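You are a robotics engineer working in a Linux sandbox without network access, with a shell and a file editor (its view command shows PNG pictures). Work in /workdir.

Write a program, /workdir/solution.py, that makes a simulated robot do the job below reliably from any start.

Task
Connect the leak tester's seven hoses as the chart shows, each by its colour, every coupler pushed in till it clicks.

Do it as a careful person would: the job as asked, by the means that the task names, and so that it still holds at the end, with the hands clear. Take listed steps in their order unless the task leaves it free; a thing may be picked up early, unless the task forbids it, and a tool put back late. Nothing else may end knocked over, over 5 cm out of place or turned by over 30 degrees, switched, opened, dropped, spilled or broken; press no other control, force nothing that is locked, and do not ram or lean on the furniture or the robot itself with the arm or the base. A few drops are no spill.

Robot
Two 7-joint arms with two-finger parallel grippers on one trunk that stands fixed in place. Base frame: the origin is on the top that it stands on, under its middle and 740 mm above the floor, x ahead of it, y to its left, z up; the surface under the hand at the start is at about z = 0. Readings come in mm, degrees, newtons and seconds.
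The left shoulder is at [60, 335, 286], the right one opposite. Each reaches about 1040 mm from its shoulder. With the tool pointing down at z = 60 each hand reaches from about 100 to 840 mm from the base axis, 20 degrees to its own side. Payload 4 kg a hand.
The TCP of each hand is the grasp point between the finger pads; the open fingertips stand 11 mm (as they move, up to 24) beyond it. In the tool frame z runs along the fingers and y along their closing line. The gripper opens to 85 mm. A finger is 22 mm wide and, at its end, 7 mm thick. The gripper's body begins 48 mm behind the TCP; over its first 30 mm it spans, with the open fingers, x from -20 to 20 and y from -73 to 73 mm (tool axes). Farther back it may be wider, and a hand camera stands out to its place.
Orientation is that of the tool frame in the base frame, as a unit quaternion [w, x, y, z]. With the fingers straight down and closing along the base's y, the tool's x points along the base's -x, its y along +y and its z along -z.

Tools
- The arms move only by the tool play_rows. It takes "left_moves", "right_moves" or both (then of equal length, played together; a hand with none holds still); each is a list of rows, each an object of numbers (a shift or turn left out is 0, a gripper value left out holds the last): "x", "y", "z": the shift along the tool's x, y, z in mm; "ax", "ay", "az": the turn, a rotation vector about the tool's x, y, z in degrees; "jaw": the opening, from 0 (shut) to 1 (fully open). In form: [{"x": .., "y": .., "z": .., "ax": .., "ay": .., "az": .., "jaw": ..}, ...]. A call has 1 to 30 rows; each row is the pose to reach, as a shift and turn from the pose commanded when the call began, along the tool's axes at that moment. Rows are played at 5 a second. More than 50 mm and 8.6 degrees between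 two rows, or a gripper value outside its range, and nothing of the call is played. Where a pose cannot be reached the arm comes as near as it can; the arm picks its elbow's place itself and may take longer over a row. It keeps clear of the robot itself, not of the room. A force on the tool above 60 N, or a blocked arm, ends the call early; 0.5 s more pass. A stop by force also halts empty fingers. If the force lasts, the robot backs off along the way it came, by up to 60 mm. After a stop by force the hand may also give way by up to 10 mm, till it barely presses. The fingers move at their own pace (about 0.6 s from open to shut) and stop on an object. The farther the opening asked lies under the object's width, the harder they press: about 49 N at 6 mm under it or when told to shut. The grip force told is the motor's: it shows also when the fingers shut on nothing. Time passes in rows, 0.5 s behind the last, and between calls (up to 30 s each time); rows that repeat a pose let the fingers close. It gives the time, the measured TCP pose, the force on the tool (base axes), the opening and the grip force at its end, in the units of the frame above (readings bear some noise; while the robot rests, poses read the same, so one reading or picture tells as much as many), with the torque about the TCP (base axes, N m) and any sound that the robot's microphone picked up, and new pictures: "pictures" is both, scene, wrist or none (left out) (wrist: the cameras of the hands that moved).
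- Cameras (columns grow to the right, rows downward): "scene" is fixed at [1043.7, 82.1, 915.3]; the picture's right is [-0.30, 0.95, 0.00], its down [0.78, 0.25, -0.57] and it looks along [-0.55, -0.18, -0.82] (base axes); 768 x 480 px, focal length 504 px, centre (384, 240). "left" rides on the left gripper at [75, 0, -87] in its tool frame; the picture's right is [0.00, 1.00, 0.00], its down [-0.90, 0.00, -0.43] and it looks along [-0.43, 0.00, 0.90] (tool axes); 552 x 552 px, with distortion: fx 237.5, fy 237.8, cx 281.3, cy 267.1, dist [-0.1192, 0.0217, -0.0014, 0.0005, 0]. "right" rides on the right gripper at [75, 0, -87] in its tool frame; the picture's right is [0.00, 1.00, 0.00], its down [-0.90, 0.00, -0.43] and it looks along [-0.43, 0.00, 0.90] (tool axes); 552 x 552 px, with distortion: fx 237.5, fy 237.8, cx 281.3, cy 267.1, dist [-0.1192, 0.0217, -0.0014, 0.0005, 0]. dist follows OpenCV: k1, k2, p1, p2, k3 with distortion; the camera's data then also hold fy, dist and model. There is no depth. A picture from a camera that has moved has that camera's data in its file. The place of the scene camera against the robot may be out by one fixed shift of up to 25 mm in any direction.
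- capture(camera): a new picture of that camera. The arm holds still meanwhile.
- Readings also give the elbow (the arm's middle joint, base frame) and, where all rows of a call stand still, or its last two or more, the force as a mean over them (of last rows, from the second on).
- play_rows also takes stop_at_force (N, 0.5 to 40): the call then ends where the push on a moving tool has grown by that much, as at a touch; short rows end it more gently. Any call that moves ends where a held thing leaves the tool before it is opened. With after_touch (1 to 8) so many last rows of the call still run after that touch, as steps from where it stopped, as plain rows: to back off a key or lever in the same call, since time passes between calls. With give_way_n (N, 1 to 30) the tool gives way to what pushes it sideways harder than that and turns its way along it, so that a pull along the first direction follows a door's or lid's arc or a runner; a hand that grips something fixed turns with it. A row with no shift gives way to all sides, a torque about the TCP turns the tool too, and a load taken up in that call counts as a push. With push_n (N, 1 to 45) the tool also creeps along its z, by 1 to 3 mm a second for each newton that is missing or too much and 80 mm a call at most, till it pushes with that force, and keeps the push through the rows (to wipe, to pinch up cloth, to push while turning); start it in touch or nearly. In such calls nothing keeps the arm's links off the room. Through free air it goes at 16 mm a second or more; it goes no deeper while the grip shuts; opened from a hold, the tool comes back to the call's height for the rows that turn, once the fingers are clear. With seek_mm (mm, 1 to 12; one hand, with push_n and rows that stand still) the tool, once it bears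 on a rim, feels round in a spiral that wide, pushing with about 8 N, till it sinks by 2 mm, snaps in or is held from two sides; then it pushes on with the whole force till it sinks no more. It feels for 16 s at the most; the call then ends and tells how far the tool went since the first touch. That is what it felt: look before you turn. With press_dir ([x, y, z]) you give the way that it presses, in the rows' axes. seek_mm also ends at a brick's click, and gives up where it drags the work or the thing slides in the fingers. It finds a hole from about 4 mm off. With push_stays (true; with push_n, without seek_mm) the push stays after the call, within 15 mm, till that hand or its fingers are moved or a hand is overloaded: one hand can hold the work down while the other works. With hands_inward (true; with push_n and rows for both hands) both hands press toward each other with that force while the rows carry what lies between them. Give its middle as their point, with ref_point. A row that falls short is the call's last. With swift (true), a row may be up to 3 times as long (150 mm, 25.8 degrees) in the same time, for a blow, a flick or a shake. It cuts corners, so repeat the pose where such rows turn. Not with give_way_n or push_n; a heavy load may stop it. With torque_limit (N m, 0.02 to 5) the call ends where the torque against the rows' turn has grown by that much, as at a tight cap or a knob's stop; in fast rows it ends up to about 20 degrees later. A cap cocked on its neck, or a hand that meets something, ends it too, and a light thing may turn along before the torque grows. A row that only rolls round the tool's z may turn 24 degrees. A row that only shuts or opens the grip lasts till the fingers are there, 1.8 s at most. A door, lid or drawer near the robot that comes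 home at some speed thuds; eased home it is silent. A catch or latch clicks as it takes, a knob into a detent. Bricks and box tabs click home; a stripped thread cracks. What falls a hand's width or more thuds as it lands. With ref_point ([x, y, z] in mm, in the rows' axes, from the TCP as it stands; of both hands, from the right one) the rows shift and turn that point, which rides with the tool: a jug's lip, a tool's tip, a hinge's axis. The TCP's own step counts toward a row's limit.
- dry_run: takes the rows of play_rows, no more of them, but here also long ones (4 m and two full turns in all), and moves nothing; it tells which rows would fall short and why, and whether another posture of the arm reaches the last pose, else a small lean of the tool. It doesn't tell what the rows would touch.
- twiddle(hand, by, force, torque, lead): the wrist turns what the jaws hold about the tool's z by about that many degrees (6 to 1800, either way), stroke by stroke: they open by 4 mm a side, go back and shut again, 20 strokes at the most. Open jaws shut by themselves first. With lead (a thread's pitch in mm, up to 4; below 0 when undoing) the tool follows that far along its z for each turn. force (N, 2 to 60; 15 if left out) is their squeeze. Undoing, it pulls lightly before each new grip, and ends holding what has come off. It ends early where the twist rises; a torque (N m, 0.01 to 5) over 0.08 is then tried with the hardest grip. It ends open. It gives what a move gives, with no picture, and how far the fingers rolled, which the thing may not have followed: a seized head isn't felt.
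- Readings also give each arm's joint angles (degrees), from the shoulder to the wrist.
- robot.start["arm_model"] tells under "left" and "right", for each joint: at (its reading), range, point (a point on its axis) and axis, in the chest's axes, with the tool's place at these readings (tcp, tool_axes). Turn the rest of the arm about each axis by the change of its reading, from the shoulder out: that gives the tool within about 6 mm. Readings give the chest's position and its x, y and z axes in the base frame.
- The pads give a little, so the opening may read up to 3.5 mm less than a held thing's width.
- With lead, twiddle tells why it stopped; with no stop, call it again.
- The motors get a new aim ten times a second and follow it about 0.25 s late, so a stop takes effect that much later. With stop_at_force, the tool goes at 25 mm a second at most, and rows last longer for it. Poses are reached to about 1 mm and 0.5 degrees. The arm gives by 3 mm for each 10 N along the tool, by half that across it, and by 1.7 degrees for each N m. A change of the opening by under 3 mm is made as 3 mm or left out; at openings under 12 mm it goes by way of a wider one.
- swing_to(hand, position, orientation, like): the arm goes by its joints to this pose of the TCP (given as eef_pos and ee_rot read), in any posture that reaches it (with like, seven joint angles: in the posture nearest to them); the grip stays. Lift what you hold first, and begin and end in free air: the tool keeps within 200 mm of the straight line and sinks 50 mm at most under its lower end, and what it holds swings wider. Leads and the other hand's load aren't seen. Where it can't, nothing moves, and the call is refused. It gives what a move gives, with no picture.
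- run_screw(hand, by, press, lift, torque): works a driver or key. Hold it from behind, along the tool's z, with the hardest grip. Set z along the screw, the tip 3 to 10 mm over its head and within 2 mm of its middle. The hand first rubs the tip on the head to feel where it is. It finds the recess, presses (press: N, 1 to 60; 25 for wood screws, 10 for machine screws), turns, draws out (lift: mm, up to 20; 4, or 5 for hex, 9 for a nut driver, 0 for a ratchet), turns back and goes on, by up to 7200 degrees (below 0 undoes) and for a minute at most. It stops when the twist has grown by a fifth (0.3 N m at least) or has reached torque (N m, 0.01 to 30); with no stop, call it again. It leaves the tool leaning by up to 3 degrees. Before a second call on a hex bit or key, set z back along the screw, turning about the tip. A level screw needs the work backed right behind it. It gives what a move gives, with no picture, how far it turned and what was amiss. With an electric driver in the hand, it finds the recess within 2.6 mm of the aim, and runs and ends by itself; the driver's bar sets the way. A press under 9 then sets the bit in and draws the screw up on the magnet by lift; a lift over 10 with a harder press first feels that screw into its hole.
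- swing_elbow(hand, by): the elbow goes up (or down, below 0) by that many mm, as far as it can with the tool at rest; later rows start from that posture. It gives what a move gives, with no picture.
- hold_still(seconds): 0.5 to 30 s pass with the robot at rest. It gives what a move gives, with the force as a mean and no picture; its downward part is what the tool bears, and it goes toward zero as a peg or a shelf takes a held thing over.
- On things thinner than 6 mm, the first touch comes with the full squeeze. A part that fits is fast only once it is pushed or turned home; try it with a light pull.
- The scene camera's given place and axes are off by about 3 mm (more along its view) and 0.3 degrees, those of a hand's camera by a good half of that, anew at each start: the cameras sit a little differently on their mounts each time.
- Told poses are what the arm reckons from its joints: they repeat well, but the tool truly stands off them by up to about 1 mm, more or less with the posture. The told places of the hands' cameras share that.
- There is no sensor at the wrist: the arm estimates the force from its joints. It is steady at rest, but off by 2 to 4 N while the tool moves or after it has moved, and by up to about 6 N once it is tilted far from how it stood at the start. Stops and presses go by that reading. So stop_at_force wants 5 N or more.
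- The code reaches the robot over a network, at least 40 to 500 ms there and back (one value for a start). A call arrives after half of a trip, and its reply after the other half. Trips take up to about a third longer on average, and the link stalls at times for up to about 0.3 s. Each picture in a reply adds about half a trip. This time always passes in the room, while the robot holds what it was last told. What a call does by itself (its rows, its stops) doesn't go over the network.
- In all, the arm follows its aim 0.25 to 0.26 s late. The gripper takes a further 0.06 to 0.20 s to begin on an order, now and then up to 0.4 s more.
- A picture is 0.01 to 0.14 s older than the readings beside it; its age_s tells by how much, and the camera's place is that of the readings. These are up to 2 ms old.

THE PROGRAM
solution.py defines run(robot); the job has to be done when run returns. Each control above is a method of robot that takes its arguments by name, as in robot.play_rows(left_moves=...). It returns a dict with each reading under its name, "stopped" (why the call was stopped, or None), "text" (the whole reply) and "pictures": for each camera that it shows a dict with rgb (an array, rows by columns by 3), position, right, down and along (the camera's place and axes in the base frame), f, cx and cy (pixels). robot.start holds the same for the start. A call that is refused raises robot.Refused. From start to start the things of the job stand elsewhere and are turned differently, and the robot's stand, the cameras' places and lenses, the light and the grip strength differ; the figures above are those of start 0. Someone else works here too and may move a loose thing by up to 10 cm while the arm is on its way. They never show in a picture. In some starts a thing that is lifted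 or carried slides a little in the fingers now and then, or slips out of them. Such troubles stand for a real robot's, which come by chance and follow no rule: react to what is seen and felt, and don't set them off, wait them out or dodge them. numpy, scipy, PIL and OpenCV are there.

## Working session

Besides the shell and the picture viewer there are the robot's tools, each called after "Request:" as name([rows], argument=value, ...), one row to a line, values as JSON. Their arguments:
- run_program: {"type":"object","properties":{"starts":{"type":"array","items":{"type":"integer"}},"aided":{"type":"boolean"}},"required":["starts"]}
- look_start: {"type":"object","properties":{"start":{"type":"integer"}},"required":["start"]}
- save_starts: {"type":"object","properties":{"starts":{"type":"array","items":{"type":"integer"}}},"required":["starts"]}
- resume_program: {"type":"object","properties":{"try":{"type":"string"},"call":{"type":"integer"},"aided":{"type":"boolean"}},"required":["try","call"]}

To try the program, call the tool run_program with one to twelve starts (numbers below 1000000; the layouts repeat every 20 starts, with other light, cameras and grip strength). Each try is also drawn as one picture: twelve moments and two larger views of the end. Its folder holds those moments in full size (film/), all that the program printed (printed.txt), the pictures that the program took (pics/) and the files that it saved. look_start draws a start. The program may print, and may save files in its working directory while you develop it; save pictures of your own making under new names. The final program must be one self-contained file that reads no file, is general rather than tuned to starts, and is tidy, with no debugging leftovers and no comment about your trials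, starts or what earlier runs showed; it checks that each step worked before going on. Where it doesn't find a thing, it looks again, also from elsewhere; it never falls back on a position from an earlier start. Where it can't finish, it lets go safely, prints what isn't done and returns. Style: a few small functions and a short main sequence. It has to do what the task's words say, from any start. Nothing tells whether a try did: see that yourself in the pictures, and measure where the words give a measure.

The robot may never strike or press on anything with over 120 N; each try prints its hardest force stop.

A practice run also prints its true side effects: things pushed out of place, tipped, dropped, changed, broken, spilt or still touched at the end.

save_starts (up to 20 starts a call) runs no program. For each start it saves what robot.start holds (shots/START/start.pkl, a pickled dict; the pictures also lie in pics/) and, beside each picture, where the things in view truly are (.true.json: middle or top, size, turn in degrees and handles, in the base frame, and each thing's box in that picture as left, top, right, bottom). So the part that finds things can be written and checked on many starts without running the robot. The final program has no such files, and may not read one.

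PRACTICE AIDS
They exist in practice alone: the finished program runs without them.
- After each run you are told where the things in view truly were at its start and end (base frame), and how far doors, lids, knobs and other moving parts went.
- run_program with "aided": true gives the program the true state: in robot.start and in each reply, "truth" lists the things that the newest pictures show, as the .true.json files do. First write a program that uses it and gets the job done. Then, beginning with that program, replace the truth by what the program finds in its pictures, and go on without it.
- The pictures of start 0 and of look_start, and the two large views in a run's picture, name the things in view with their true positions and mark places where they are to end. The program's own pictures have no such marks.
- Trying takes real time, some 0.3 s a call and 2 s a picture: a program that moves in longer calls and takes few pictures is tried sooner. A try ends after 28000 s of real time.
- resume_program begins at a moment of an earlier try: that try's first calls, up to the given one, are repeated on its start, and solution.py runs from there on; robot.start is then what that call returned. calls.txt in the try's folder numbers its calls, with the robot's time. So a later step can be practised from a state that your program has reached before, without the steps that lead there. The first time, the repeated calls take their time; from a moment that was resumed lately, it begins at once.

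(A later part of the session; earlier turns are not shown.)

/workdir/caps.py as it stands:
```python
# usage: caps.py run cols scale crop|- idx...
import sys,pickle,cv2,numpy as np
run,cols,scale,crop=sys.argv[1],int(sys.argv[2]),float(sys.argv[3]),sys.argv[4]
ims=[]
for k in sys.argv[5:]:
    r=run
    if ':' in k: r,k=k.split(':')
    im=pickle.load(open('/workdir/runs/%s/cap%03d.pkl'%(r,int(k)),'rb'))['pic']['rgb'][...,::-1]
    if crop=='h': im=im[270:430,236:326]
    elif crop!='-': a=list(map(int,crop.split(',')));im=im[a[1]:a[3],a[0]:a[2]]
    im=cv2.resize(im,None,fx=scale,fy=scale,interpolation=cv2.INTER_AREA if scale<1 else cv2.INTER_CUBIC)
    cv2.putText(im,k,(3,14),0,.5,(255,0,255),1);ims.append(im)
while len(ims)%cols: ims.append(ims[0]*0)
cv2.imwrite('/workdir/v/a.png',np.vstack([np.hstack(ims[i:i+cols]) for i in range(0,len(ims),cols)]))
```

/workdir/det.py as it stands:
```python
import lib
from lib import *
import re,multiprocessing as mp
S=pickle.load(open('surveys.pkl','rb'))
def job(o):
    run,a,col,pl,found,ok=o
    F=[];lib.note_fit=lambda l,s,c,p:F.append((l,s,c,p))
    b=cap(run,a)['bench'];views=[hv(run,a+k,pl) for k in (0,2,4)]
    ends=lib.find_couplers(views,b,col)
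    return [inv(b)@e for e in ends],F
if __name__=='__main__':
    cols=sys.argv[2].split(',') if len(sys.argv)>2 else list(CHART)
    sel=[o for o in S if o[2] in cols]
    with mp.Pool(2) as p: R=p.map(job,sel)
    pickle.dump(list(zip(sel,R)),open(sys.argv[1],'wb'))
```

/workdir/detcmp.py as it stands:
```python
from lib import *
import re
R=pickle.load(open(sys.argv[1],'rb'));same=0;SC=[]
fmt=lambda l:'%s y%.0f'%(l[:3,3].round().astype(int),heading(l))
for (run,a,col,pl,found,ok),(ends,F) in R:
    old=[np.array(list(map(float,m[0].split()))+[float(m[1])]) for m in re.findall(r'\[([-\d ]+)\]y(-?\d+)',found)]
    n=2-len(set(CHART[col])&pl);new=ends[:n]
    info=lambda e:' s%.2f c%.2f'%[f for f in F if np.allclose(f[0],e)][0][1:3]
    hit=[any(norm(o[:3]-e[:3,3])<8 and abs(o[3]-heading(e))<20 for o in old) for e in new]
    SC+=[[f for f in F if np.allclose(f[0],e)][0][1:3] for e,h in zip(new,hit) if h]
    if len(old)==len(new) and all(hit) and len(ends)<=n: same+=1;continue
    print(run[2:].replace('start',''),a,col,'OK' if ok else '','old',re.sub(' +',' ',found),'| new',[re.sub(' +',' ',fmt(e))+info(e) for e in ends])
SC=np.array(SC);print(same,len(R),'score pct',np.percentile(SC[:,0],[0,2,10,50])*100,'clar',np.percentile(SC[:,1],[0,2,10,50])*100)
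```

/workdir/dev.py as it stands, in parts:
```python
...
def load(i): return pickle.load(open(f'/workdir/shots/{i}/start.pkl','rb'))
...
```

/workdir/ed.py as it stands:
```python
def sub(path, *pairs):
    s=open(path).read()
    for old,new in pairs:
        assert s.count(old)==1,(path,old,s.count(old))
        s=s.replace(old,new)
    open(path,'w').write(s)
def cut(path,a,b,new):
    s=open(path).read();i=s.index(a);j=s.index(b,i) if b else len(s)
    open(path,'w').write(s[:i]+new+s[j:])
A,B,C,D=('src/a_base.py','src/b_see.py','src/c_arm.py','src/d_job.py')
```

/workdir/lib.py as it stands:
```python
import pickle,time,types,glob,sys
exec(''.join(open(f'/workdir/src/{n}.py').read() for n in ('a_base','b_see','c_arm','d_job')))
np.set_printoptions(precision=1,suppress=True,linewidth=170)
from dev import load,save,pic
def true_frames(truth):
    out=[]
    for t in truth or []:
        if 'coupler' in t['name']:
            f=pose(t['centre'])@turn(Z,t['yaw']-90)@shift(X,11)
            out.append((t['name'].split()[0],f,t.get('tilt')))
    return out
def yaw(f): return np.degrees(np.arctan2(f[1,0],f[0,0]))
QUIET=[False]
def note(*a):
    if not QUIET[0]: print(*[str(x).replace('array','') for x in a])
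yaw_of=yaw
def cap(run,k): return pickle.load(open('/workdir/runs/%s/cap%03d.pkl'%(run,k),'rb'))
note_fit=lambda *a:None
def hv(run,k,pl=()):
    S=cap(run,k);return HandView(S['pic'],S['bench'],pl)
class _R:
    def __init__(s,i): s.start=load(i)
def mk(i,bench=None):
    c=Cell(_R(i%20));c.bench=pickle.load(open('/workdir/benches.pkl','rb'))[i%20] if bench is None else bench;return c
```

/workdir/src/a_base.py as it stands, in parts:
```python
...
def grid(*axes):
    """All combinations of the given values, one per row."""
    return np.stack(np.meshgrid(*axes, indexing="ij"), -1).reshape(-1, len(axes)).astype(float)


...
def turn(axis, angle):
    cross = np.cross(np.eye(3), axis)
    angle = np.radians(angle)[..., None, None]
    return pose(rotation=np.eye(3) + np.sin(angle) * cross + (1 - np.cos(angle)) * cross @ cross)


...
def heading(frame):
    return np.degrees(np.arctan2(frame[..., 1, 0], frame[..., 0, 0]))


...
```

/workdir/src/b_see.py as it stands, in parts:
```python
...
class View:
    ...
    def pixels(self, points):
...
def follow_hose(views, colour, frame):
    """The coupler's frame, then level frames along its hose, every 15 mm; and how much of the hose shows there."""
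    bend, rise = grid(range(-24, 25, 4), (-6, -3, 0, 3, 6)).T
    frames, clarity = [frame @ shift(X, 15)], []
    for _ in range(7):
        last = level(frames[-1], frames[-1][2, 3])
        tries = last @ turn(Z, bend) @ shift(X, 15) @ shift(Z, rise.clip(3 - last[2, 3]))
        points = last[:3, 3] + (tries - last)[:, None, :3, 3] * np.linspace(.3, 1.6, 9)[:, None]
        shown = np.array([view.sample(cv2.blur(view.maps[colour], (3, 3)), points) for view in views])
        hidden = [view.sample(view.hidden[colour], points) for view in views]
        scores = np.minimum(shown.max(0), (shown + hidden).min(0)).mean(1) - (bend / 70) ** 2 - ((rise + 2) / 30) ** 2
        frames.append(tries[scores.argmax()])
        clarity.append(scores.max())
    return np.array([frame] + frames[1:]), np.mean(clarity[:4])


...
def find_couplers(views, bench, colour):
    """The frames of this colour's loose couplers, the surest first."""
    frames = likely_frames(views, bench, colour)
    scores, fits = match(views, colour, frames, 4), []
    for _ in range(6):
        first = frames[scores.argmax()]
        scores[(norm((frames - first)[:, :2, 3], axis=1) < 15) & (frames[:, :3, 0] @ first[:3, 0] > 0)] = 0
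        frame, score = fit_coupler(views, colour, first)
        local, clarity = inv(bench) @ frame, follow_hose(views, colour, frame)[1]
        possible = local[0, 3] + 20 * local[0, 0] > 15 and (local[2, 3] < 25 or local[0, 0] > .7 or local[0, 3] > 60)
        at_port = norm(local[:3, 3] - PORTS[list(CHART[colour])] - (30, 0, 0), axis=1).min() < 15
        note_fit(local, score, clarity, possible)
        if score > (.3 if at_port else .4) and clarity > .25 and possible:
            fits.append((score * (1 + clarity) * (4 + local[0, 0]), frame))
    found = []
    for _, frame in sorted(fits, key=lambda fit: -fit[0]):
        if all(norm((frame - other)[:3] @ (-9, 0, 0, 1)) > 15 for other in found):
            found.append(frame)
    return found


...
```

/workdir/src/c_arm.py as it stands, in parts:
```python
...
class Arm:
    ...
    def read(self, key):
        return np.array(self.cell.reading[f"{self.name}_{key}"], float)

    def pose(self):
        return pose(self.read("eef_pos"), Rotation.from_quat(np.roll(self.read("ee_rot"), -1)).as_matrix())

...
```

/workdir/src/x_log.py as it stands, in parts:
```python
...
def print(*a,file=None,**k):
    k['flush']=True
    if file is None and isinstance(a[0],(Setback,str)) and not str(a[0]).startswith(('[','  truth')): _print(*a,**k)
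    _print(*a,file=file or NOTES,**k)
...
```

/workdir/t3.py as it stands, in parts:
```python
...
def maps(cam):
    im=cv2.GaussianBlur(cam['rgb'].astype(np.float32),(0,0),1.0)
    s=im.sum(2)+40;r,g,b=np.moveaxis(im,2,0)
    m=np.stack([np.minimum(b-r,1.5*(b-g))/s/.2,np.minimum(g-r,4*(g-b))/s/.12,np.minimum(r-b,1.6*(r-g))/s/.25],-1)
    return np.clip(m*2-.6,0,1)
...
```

View /workdir/runs/020_start20/film.png

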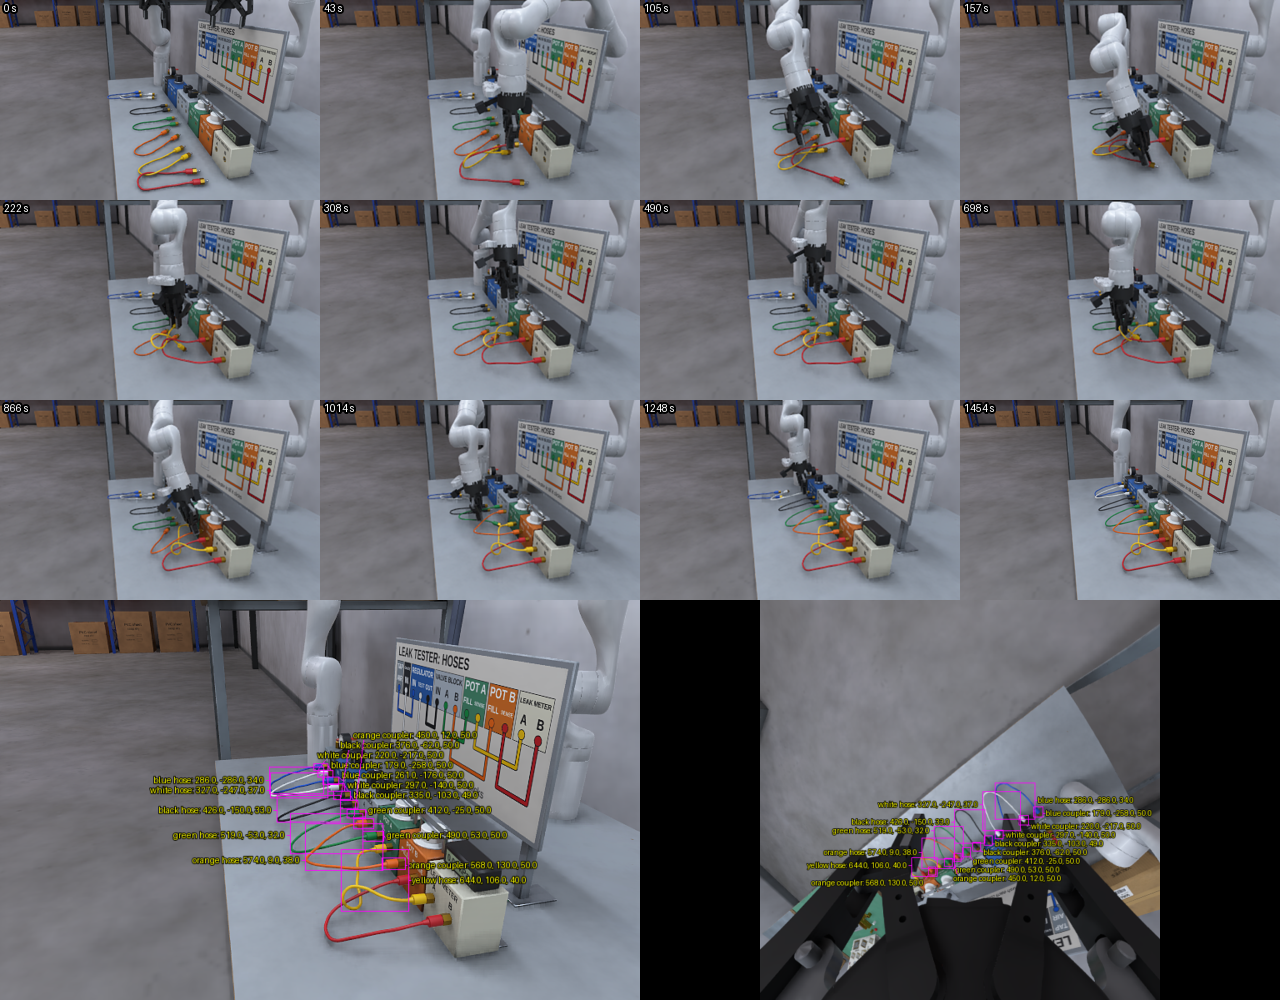

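```bash
cd /workdir && export OMP_NUM_THREADS=1; time python det.py v/o.pkl red,orange,green,black,white,blue; python detcmp.py v/o.pkl
```

```text
Still running in the background as job /tmp/bash_jobs.1000/729af4020ce2 (pid 7100).
```

```bash
cat /tmp/bash_jobs.1000/729af4020ce2/stdout | cut -c1-210; cat /tmp/bash_jobs.1000/729af4020ce2/stderr
```

```text
8_13 356 orange  old  [ 84 385 8]y47 | new []
8_13 727 orange  old  | new ['[ 53 437 8] y-21 s0.53 c0.59']
8_13 827 orange  old  | new ['[ 78 450 8] y-20 s0.60 c0.60']
8_14 350 orange OK old  [201 359 8]y-15 [213 404 8]y-11 | new ['[201 359 8] y-15 s0.88 c0.91', '[213 404 8] y-12 s0.91 c0.66', '[193 367 29] y-27 s0.47 c0.81']
8_14 392 orange OK old  | new ['[161 405 8] y82 s0.73 c0.99']
8_15 574 white OK old  [ 64 146 8]y-24 | new ['[ 64 146 8] y-24 s0.70 c0.87', '[190 83 8] y150 s0.46 c0.87']
8_15 608 blue OK old  [215 16 8]y-11 [225 69 8]y-13 | new []
8_17 973 blue OK old  [29 0 48]y3t-16 | new ['[28 0 47] y1 s0.75 c0.93', '[38 3 60] y4 s0.51 c0.90']
8_18 4 red  old  [ 92 716 8]y14 [ 79 766 8]y15 | new ['[ 92 716 8] y14 s0.92 c0.98', '[ 79 766 8] y15 s0.92 c0.97', '[ 83 756 30] y24 s0.43 c0.50']
8_18 268 green OK old  [ 65 267 8]y-2 [ 63 216 8]y0 | new ['[ 65 268 8] y-2 s0.80 c0.69']
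9_13 82 green  old  [ 40 344 17]y6t18 | new ['[ 37 344 8] y3 s0.61 c0.40']
9_13 100 green  old  | new ['[ 41 337 8] y16 s0.48 c0.60']
0_20 37 red  old  [ 93 724 8]y-45 | new ['[ 93 725 8] y-44 s0.85 c0.97', '[191 613 8] y99 s0.40 c0.79']
0_21 287 black OK old  [ 91 217 8]y3 [ 94 165 8]y2 | new ['[ 91 218 8] y3 s0.81 c0.74', '[ 94 165 8] y2 s0.79 c0.72', '[145 172 8] y-160 s0.41 c0.48']
0_22 55 red  old  [ 97 744 8]y-55 | new ['[ 97 744 8] y-55 s0.86 c0.98', '[190 623 8] y-112 s0.41 c0.76']
0_22 834 blue OK old  [ 92 -23 8]y-28 [ 67 -70 8]y-28 | new ['[ 92 -21 8] y-28 s0.84 c0.98', '[ 67 -67 8] y-28 s0.84 c0.97', '[ 76 -60 24] y-24 s0.53 c0.80']
0_23 233 black  old  [ 87 115 8]y35 | new ['[ 87 117 8] y36 s0.77 c0.78', '[ 89 127 30] y39 s0.44 c0.81']
0_23 410 orange OK old  [154 402 8]y106 | new ['[161 404 8] y83 s0.68 c0.98', '[198 542 8] y113 s0.41 c0.70']
0_23 532 red OK old  [ 57 605 8]y-25 | new ['[ 57 607 8] y-25 s0.52 c0.96', '[137 569 10] y162 s0.41 c0.96']
0_27 88 red OK old  [182 641 8]y-54 [138 444 8]y32 | new ['[182 641 8] y-54 s0.89 c0.94']
0_27 129 red OK old  [188 727 8]y-95 | new ['[187 724 8] y-95 s0.72 c0.98', '[184 714 19] y-95 s0.50 c0.95']
0_27 438 orange  old  | new ['[ 37 379 8] y51 s0.47 c0.61']
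0_27 469 orange OK old  [159 389 8]y99 | new ['[159 387 8] y99 s0.83 c0.95', '[ 81 475 33] y-72 s0.42 c0.87']
0_28 466 white OK old  [ 91 125 8]y-22 [111 173 8]y-21 | new ['[ 91 124 8] y-22 s0.77 c0.94', '[110 172 8] y-21 s0.75 c0.89', '[118 166 24] y-21 s0.42 c0.72']
0_29 181 orange OK old  [101 494 8]y40 [ 74 518 8]y49 | new ['[101 495 8] y41 s0.88 c0.99', '[ 74 519 8] y49 s0.47 c0.95', '[163 609 12] y22 s0.41 c0.30']
0_30 403 black  old  [ 68 216 8]y68 | new []
335 361 score pct [44.9 56.3 73.3 82.6] clar [28.3 44.4 58.4 90.6]

real	12m12.967s
user	23m34.724s
sys	0m17.999s
```

```bash
cd /workdir && cat > q3.py <<'E'
from lib import *
R=pickle.load(open('v/o.pkl','rb'))
for (run,a,col,pl,found,ok),(ends,F) in R:
    if (run[-2:],a) in (('15',608),('18',268),('27',88),('30',403),('13',356)):
        print(run,a,col,found)
        for l,s,c,p in F: print('   ',l[:3,3].round(),round(heading(l)),'s%.2f c%.2f'%(s,c),p)
E
python q3.py; python caps.py 018_start15 3 .85 40,0,512,330 608 610 612 018_start18:268 018_start18:270 018_start18:272 020_start30:403 020_start30:405 020_start30:407
```

```text
018_start13 356 orange  [ 84 385   8]y47
    [ 84. 387.   8.] 47 s0.86 c0.24 True
    [159. 541.  21.] -43 s0.39 c0.53 True
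    [120. 547.  20.] 124 s0.37 c-0.00 True
    [ 11. 534.  49.] 43 s0.20 c0.89 False
    [ 10. 579.  44.] 89 s0.15 c0.81 False
    [  2. 623.  54.] -178 s0.19 c-0.00 False
018_start15 608 blue  [215  16   8]y-11 [225  69   8]y-13
    [215.  16.   8.] -11 s0.92 c0.17 True
    [225.  69.   8.] -12 s0.91 c0.05 True
    [  6. 229.  60.] -154 s0.02 c0.76 False
    [ 24. 215.  79.] -151 s0.01 c0.51 False
    [57. 94. 82.] -44 s0.01 c-0.00 True
    [224.  71.   8.] 12 s0.44 c-0.00 True
018_start18 268 green  [ 65 267   8]y-2 [ 63 216   8]y0
    [ 65. 268.   8.] -2 s0.80 c0.69 True
    [ 63. 218.   8.] 0 s0.81 c0.21 True
    [143. 285.   8.] 84 s0.30 c0.10 True
    [126. 256.   8.] -149 s0.32 c0.59 True
    [ 65. 236.  36.] -42 s0.23 c-0.00 True
    [ 31. 453.  86.] -115 s0.20 c0.05 False
020_start27 88 red  [182 641   8]y-54 [138 444   8]y32
    [182. 641.   8.] -54 s0.89 c0.94 True
    [138. 445.   8.] 33 s0.67 c-0.00 True
    [208. 608.   8.] 32 s0.26 c-0.00 True
    [202. 618.   8.] 48 s0.26 c-0.00 True
    [179. 639.   8.] 82 s0.41 c-0.00 True
    [214. 588.   8.] -16 s0.25 c0.02 True
020_start30 403 black  [ 68 216   8]y68
    [ 68. 217.   8.] 67 s0.78 c0.01 True
    [ 28. 110.   8.] -159 s0.11 c-0.00 False
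    [ 2. 80. 45.] 74 s0.18 c-0.00 False
    [21. 95. 71.] 75 s0.11 c-0.00 False
    [90.  5.  8.] 45 s0.16 c-0.00 True
    [ 8. 56. 64.] -119 s0.12 c0.69 False
```

View /workdir/v/a.png

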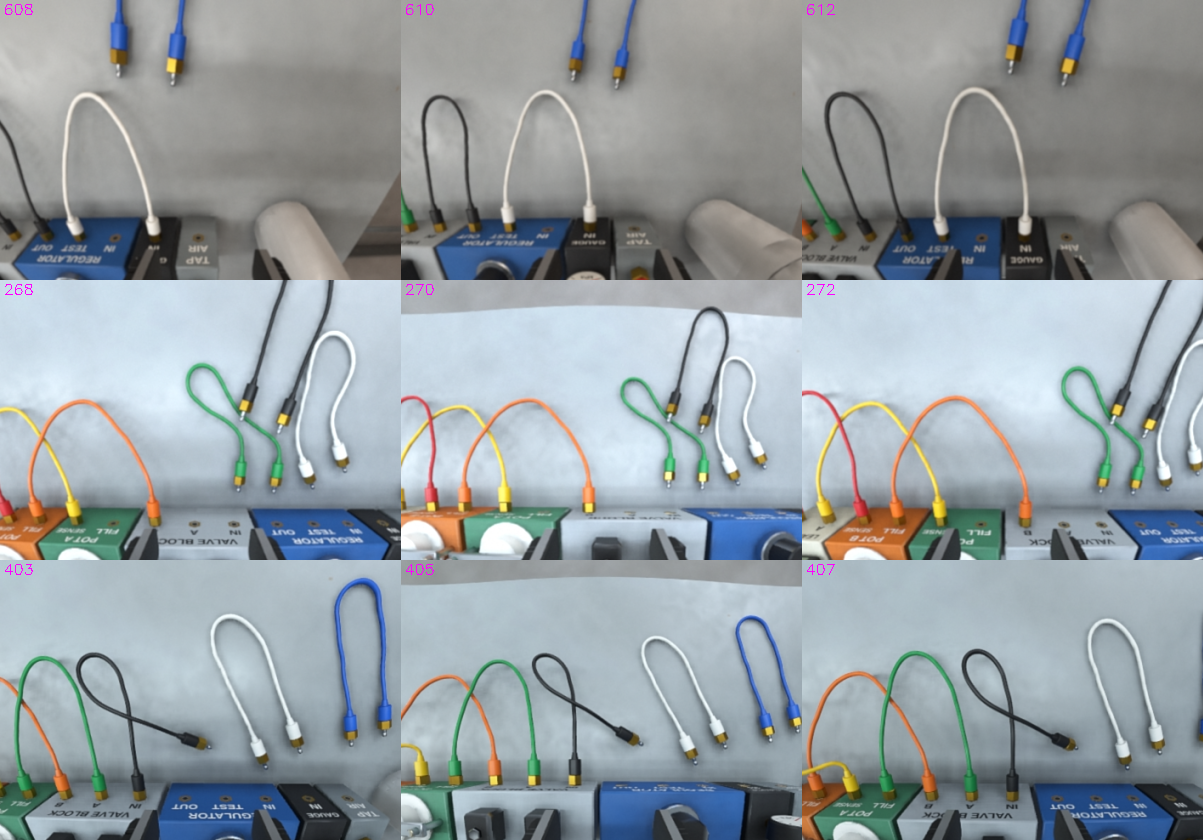

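```bash
cd /workdir && cat > q3.py <<'E'
from lib import *
for fn in ('v/y.pkl','v/o.pkl'):
  R=pickle.load(open(fn,'rb'))
  for (run,a,col,pl,found,ok),(ends,F) in R:
    for l,s,c,p in F:
        if p and s>.5 and c<.45 and all(norm((l-e)[:2]@(-9,0,0,1))>15 or np.allclose(l,e) for e in ends): print(run[2:].replace('start',''),a,col,l[:3,3].round(),round(heading(l)),'s%.2f c%.2f'%(s,c),found[:50])
run,a='020_start30',403
views=[hv(run,a+k,{5}) for k in (0,2,4)];b=cap(run,a)['bench']
f=b@pose((68,217,8))@turn(Z,67)
fr=follow_hose(views,'black',f)[0]
ims=[]
for v in views:
    im=np.dstack([v.maps['black']*255]*3).astype(np.uint8).copy()
    for p in v.pixels(fr[None,:,:3,3])[0]: cv2.circle(im,tuple(p.astype(int).tolist()),1,(0,0,255),-1)
    ims.append(cv2.resize(im[60:280,100:340],None,fx=1.7,fy=1.7))
cv2.imwrite('v/a.png',np.hstack(ims))
E
python q3.py
```

```text
0_20 140 yellow [ 80. 118.  14.] -90 s0.50 c0.10 
0_20 170 yellow [ 81. 117.  15.] -87 s0.57 c0.10 
0_20 200 yellow [ 82. 115.  12.] -90 s0.56 c0.07  [ 82 115  12]y-90t-26
0_20 226 yellow [ 80. 113.   9.] -94 s0.53 c0.06 
0_20 256 yellow [ 81. 117.  15.] -90 s0.56 c0.09 
0_20 286 yellow [ 81. 116.  13.] -90 s0.53 c0.08  [ 32 502   8]y42
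0_20 340 yellow [ 46. 526.   8.] 24 s0.52 c0.36  [ 46 526   8]y24
0_23 451 yellow [217. 472.   8.] -7 s0.86 c0.41  [217 471   8]y-7 [223 522   8]y-7
0_23 451 yellow [223. 524.   8.] -8 s0.87 c0.33  [217 471   8]y-7 [223 522   8]y-7
8_13 264 orange [108. 406.   8.] 50 s0.87 c0.44  [108 405   8]y50
8_13 284 orange [ 95. 447.   8.] 38 s0.89 c0.29  [ 95 445   8]y38
8_13 300 orange [ 94. 446.   8.] 36 s0.89 c0.34  [ 94 444   8]y36
8_13 356 orange [ 84. 387.   8.] 47 s0.86 c0.24  [ 84 385   8]y47
8_13 791 orange [ 73. 462.   8.] -28 s0.80 c0.38  [ 74 460   8]y-28
8_15 502 black [ 55. 205.   8.] 18 s0.74 c0.44  [ 55 206   8]y18
8_15 608 blue [215.  16.   8.] -11 s0.92 c0.17  [215  16   8]y-11 [225  69   8]y-13
8_15 608 blue [225.  69.   8.] -12 s0.91 c0.05  [215  16   8]y-11 [225  69   8]y-13
8_16 5 red [230. 653.   8.] 29 s0.80 c0.39  [206 698   8]y28 [230 653   8]y29
8_17 509 black [ 59. 198.   8.] 24 s0.76 c0.43  [ 59 198   8]y23
8_18 268 green [ 63. 218.   8.] 0 s0.81 c0.21  [ 65 267   8]y-2 [ 63 216   8]y0
9_13 2 orange [ 95. 447.   8.] 37 s0.89 c0.28  [ 95 447   8]y37
9_13 82 green [ 37. 344.   8.] 3 s0.61 c0.40  [ 40 344  17]y6t18
0_23 278 black [ 32. 221.  44.] -1 s0.73 c0.45  [ 32 219  44]y-1t-16
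0_25 350 black [ 74. 164.   8.] -20 s0.76 c0.36  [ 93 210   8]y-22 [ 74 162   8]y-21
0_27 88 red [138. 445.   8.] 33 s0.67 c-0.00  [182 641   8]y-54 [138 444   8]y32
0_28 4 red [222. 699.   8.] 1 s0.92 c0.41  [222 699   8]y1 [224 649   8]y5
0_28 4 red [224. 649.   8.] 5 s0.87 c0.41  [222 699   8]y1 [224 649   8]y5
0_30 403 black [ 68. 217.   8.] 67 s0.78 c0.01  [ 68 216   8]y68
```

View /workdir/v/a.png

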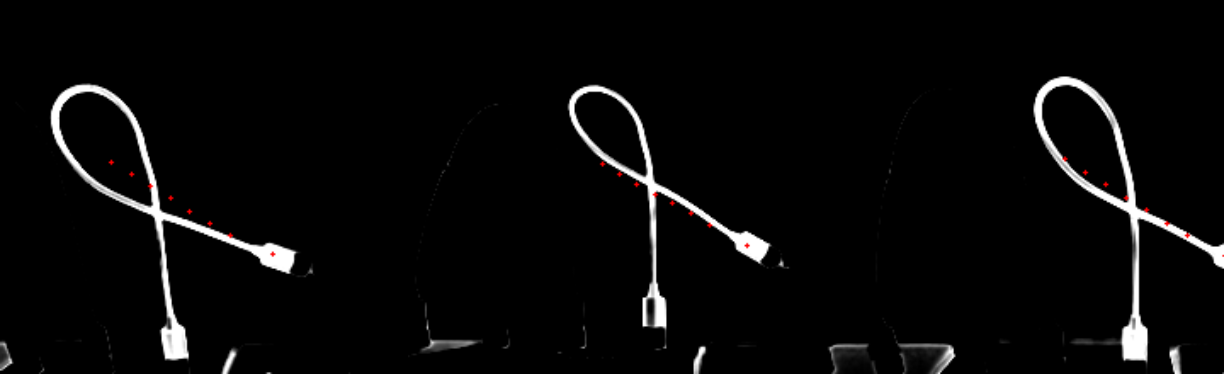

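```bash
cd /workdir && python - <<'E'
from ed import *
sub(B,("""    bend, rise = grid(range(-24, 25, 4), (-6, -3, 0, 3, 6)).T
""","""    bend, rise = grid(range(-32, 33, 4), (-6, -3, 0, 3, 6, 10)).T
"""),
("""        scores = np.minimum(shown.max(0), (shown + hidden).min(0)).mean(1) - (bend / 70) ** 2 - ((rise + 2) / 30) ** 2
""","""        agreed = .7 * np.minimum(shown.max(0), (shown + hidden).min(0)) + .3 * shown.mean(0)
        scores = agreed.mean(1) - (bend / 70) ** 2 - ((rise + 2) / 36) ** 2
"""),
("if score > (.3 if at_port else .4) and clarity > .25 and possible:","if possible and score + clarity / 4 > (.5 if at_port else .63):"),
("norm((frame - other)[:3] @ (-9, 0, 0, 1)) > 15","norm((frame - other)[:2] @ (-9, 0, 0, 1)) > 14"))
E
cat > q3.py <<'E'
from lib import *
import multiprocessing as mp
J=[]
for fn in ('v/y.pkl','v/o.pkl'):
  for (run,a,col,pl,found,ok),(ends,F) in pickle.load(open(fn,'rb')):
    for l,s,c,p in F:
        if p and s>.5 and c<.55 and all(norm((l-e)[:2]@(-9,0,0,1))>15 or np.allclose(l,e) for e in ends): J.append((run,a,col,pl,l,s,c))
def job(j):
    run,a,col,pl,l,s,c=j
    views=[hv(run,a+k,pl) for k in (0,2,4)];b=cap(run,a)['bench']
    return '%s %d %s s%.2f c%.2f>%.2f'%(run[-2:],a,col[:3],s,c,follow_hose(views,col,b@l)[1])
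with mp.Pool(2) as p: print(' | '.join(p.map(job,J)))
E
export OMP_NUM_THREADS=1; python q3.py
```

```text
20 140 yel s0.50 c0.10>0.19 | 20 170 yel s0.57 c0.10>0.18 | 20 200 yel s0.56 c0.07>0.16 | 20 226 yel s0.53 c0.06>0.15 | 20 256 yel s0.56 c0.09>0.14 | 20 286 yel s0.53 c0.08>0.08 | 20 340 yel s0.52 c0.36>0.80 | 23 451 yel s0.86 c0.41>0.47 | 23 451 yel s0.87 c0.33>0.39 | 12 237 gre s0.74 c0.49>0.49 | 13 223 ora s0.90 c0.47>0.50 | 13 264 ora s0.87 c0.44>0.49 | 13 284 ora s0.89 c0.29>0.33 | 13 300 ora s0.89 c0.34>0.36 | 13 356 ora s0.86 c0.24>0.29 | 13 678 ora s0.61 c0.49>0.46 | 13 694 ora s0.84 c0.54>0.53 | 13 711 ora s0.66 c0.47>0.48 | 13 770 ora s0.71 c0.53>0.56 | 13 791 ora s0.80 c0.38>0.54 | 13 850 ora s0.74 c0.50>0.49 | 13 867 ora s0.78 c0.49>0.48 | 15 502 bla s0.74 c0.44>0.50 | 15 608 blu s0.92 c0.17>0.22 | 15 608 blu s0.91 c0.05>0.10 | 16 5 red s0.80 c0.39>0.45 | 17 509 bla s0.76 c0.43>0.48 | 18 268 gre s0.81 c0.21>0.66 | 19 361 bla s0.75 c0.51>0.57 | 13 2 ora s0.89 c0.28>0.35 | 13 82 gre s0.61 c0.40>0.61 | 13 112 gre s0.74 c0.55>0.69 | 22 493 bla s0.79 c0.52>0.57 | 22 576 bla s0.79 c0.53>0.58 | 22 631 bla s0.78 c0.50>0.56 | 22 686 bla s0.76 c0.55>0.60 | 22 740 bla s0.80 c0.53>0.57 | 22 957 bla s0.78 c0.52>0.57 | 22 1010 bla s0.79 c0.50>0.54 | 22 1066 bla s0.79 c0.54>0.56 | 22 1171 bla s0.79 c0.51>0.56 | 23 278 bla s0.73 c0.45>0.51 | 24 298 gre s0.79 c0.46>0.49 | 25 350 bla s0.76 c0.36>0.50 | 25 385 bla s0.78 c0.47>0.67 | 27 4 red s0.93 c0.53>0.58 | 27 88 red s0.67 c-0.00>0.06 | 28 4 red s0.92 c0.41>0.48 | 28 4 red s0.87 c0.41>0.46 | 30 403 bla s0.78 c0.01>0.49
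```

```bash
cd /workdir && for d in runs/018_* runs/020_*; do python - $d <<'E'
import sys,re
d=sys.argv[1];o=[]
for blk in open(d+'/notes.txt').read().split('== ')[1:]:
    col=blk.split()[0]
    r='P' if 'PLUGGED' in blk else 'n' if 'not clicked' in blk else 'r' if 'another grip' in blk else 'e' if 'not shut' in blk else 'w' if "fingers' way" in blk else 'h' if 'the hole' in blk else 's' if 'slipped' in blk else 'v' if 'in sight' in blk else 'm' if 'no longer' in blk else 'c' if 'caught' in blk else '?'
    if not o or o[-1][0]!=col: o.append([col,''])
    o[-1][1]+=r
print(d[5:],' '.join(c[:3]+':'+s for c,s in o))
E
done; grep -A12 -m1 "^== black 1" runs/020_start22/notes.txt | cut -c1-150; grep -n -i "heard" runs/020_start22/log.txt | head -3 | cut -c1-250; grep -h -o "heard[^']*" runs/*/log.txt | sort | uniq -c | sort -rn | head
```

```text
018_start12 red:PP yel:PP ora:PP gre:PP bla:PP whi:PP blu:PP
018_start13 red:PrP yel:PP ora:Prrrwrwrw gre:PrP bla:PP whi:PP blu:PP ora:eeeweerweeeer
018_start14 blu:rPrP whi:PP bla:PP gre:PP ora:PP yel:PP red:P?P
018_start15 red:rPP yel:rrrwrPnP ora:PP gre:PP bla:PP whi:PP blu:PP
018_start16 red:rPP yel:PP ora:PP gre:PP bla:PP whi:PP blu:PP
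018_start17 red:rPrP yel:PrP ora:PchrP gre:PP bla:PP whi:PP blu:PcercrcrhenP
018_start18 red:rPP yel:PrP ora:PP gre:PP bla:PrP whi:PP blu:PP
018_start19 red:rPP yel:PP ora:PP gre:PP bla:PP whi:PP blu:PP
020_start20 red:PrP yel:Pvvwvvr?vrnP ora:PP gre:PrP bla:PP whi:PP blu:PP
020_start21 red:PP yel:PP ora:PP gre:PP bla:PP whi:rPnP blu:PP
020_start22 red:rPrP yel:PP ora:PP gre:PP bla:Pnnnnnnnnnnnnnn whi:PP blu:PP bla:nnnnnnnnnnn
020_start23 blu:rPP whi:PrP bla:PnP gre:PP ora:PP yel:PP red:PP
020_start24 red:rPrP yel:PP ora:PP gre:PrP bla:PP whi:?P??rP blu:PP
020_start25 red:rPP yel:PhP ora:PP gre:PP bla:PP whi:PP blu:PP
020_start26 red:rPrP yel:PP ora:PP gre:PP bla:PP whi:P??rP blu:PhP
020_start27 red:rrrrPP yel:rrwrerrPP ora:PrP gre:PP bla:PP whi:?rrr?rr?rPP blu:PP
020_start28 red:rPnP yel:rPP ora:PP gre:PrP bla:PP whi:?PP blu:PP
020_start29 red:rPP yel:PP ora:PP gre:PP bla:PP whi:PP blu:PP
020_start30 red:rPrP yel:PP ora:mPrP gre:PP bla:PnP whi:PP blu:PP
020_start31 blu:PP whi:PrP bla:PP gre:PP ora:PP yel:PP red:PP
== black 1 777.5
[411] [413] [415] found [ 34 280  46]y5t-18
plan 5 78 r [27.6  1.7] [ 0  0 10  0] crowd 0.8
[417] hover [ 3.  -1.3] 1 0.72
shut [ 0.4 -0.1 -0.1] 15.6
press depth 0.3 [-1.   0.5] [0 0 0] F [10 -3  1] 5
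press depth 0.6 [-1.4  0.8] [ 0 -1 -1] F [20 -4  1] 5
press depth 1.0 [-1.1  0.1] [0 0 0] F [26 -4  1] 5
press depth 1.3 [-1.1  0.4] [0 0 0] F [25 -3  0] 4
press depth 1.7 [-1.6  0.4] [0 0 0] F [25 -3 -1] 3
press depth 1.8 [-1.6  0.5] [0 0 0] F [25 -3 -1] 2
press depth 1.9 [-1.6  0.4] [0 0 0] F [24 -3 -2] 1
press depth 2.1 [-1.6  0.3] [0 0 0] F [23 -3 -1] 0
48:48 play_ l 109.9 [ 26.1 597.4  65.5] [ 39  50  32  82 -21  50  41] [20.9  0.9 -5.3] 15.2  ['heard: snap']
106:106 play_ l 247.5 [ 26.7 708.5  67.6] [ 18  56  18  63 -13  60  43] [19.2  5.  -5.4] 15.2  ['heard: snap']
145:145 play_ r 320.5 [ 33.8 483.1  67.6] [ 28  46 -10  92 -17  24 -62] [21.9  0.1 -2.6] 15.2  ['heard: snap']
    504 heard: snap
      4 heard: thud
      3 heard: pop
```

```bash
cd /workdir && grep -H "heard: \(thud\|pop\)" runs/*/log.txt | cut -c1-200; grep -h "^!!" runs/020_*/notes.txt runs/018_*/notes.txt | sed -E 's/(red|blue|white|black|green|orange|yellow) //' | cut -c1-110 | sort | uniq -c | sort -rn
```

```text
runs/010_start0/log.txt:220 swing l 269.9 [ 44.4 277.7  70.9] [50 51  0 73 -1 66 -5] [ 1.3 -0.1  0.6] 15.2  ['heard: pop']
runs/010_start1/log.txt:285 swing r 430.2 [110.5 374.5 187. ] [ 29  26   0 100  -3  37 -68] [3.2 0.9 1.9] 44.4 stopped (right hand): the force on the tool passed its limit at 71 N ( ['heard: thud', 's
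runs/010_start4/log.txt:104 play_ r 180.8 [ 68.  551.2  51.8] [ 33  70   0  34 -10  78 -75] [-0.7  1.  -0.2] 15.6  ['heard: pop', 'stops so far: 5']
runs/010_start4/log.txt:200 swing l 325.1 [ 36.6 602.9  70. ] [14 51 -7 72  6 57 23] [-1.4 -0.7 -2.6] 15.3  ['heard: pop', 'stops so far: 9']
runs/011_start10/log.txt:30 swing l 60.4 [ 72.9 548.7 107. ] [27 55 -2 57  9 75 44] [ 1.3 -2.1 -0.2] 3.2  ['heard: thud', 'stops so far: 1']
runs/012_start4/log.txt:17 play_ l 39.0 [131.6 704.6 108.8] [  13   59    3   48   -8   63 -123] [-1.5 -1.5 -3.6] 30.0  ['heard: thud']
runs/012_start4/log.txt:34 play_ l 72.0 [137.4 724.7 106.8] [-17  66 -40  58  -2  47  72] [-0.2 -1.1 -1.7] 29.7  ['heard: thud']
     69 !! the coupler needs another grip
     32 !! the coupler has not clicked yet
     12 !! the fingers have not shut on one coupler or hose
      8 !! something is in the fingers' way
      5 !! no loose coupler in sight
      4 !! the hose is caught
      4 !! the coupler does not find the hole
      1 !! the coupler is no longer where it was
      1 !! a coupler lies out of reach
```

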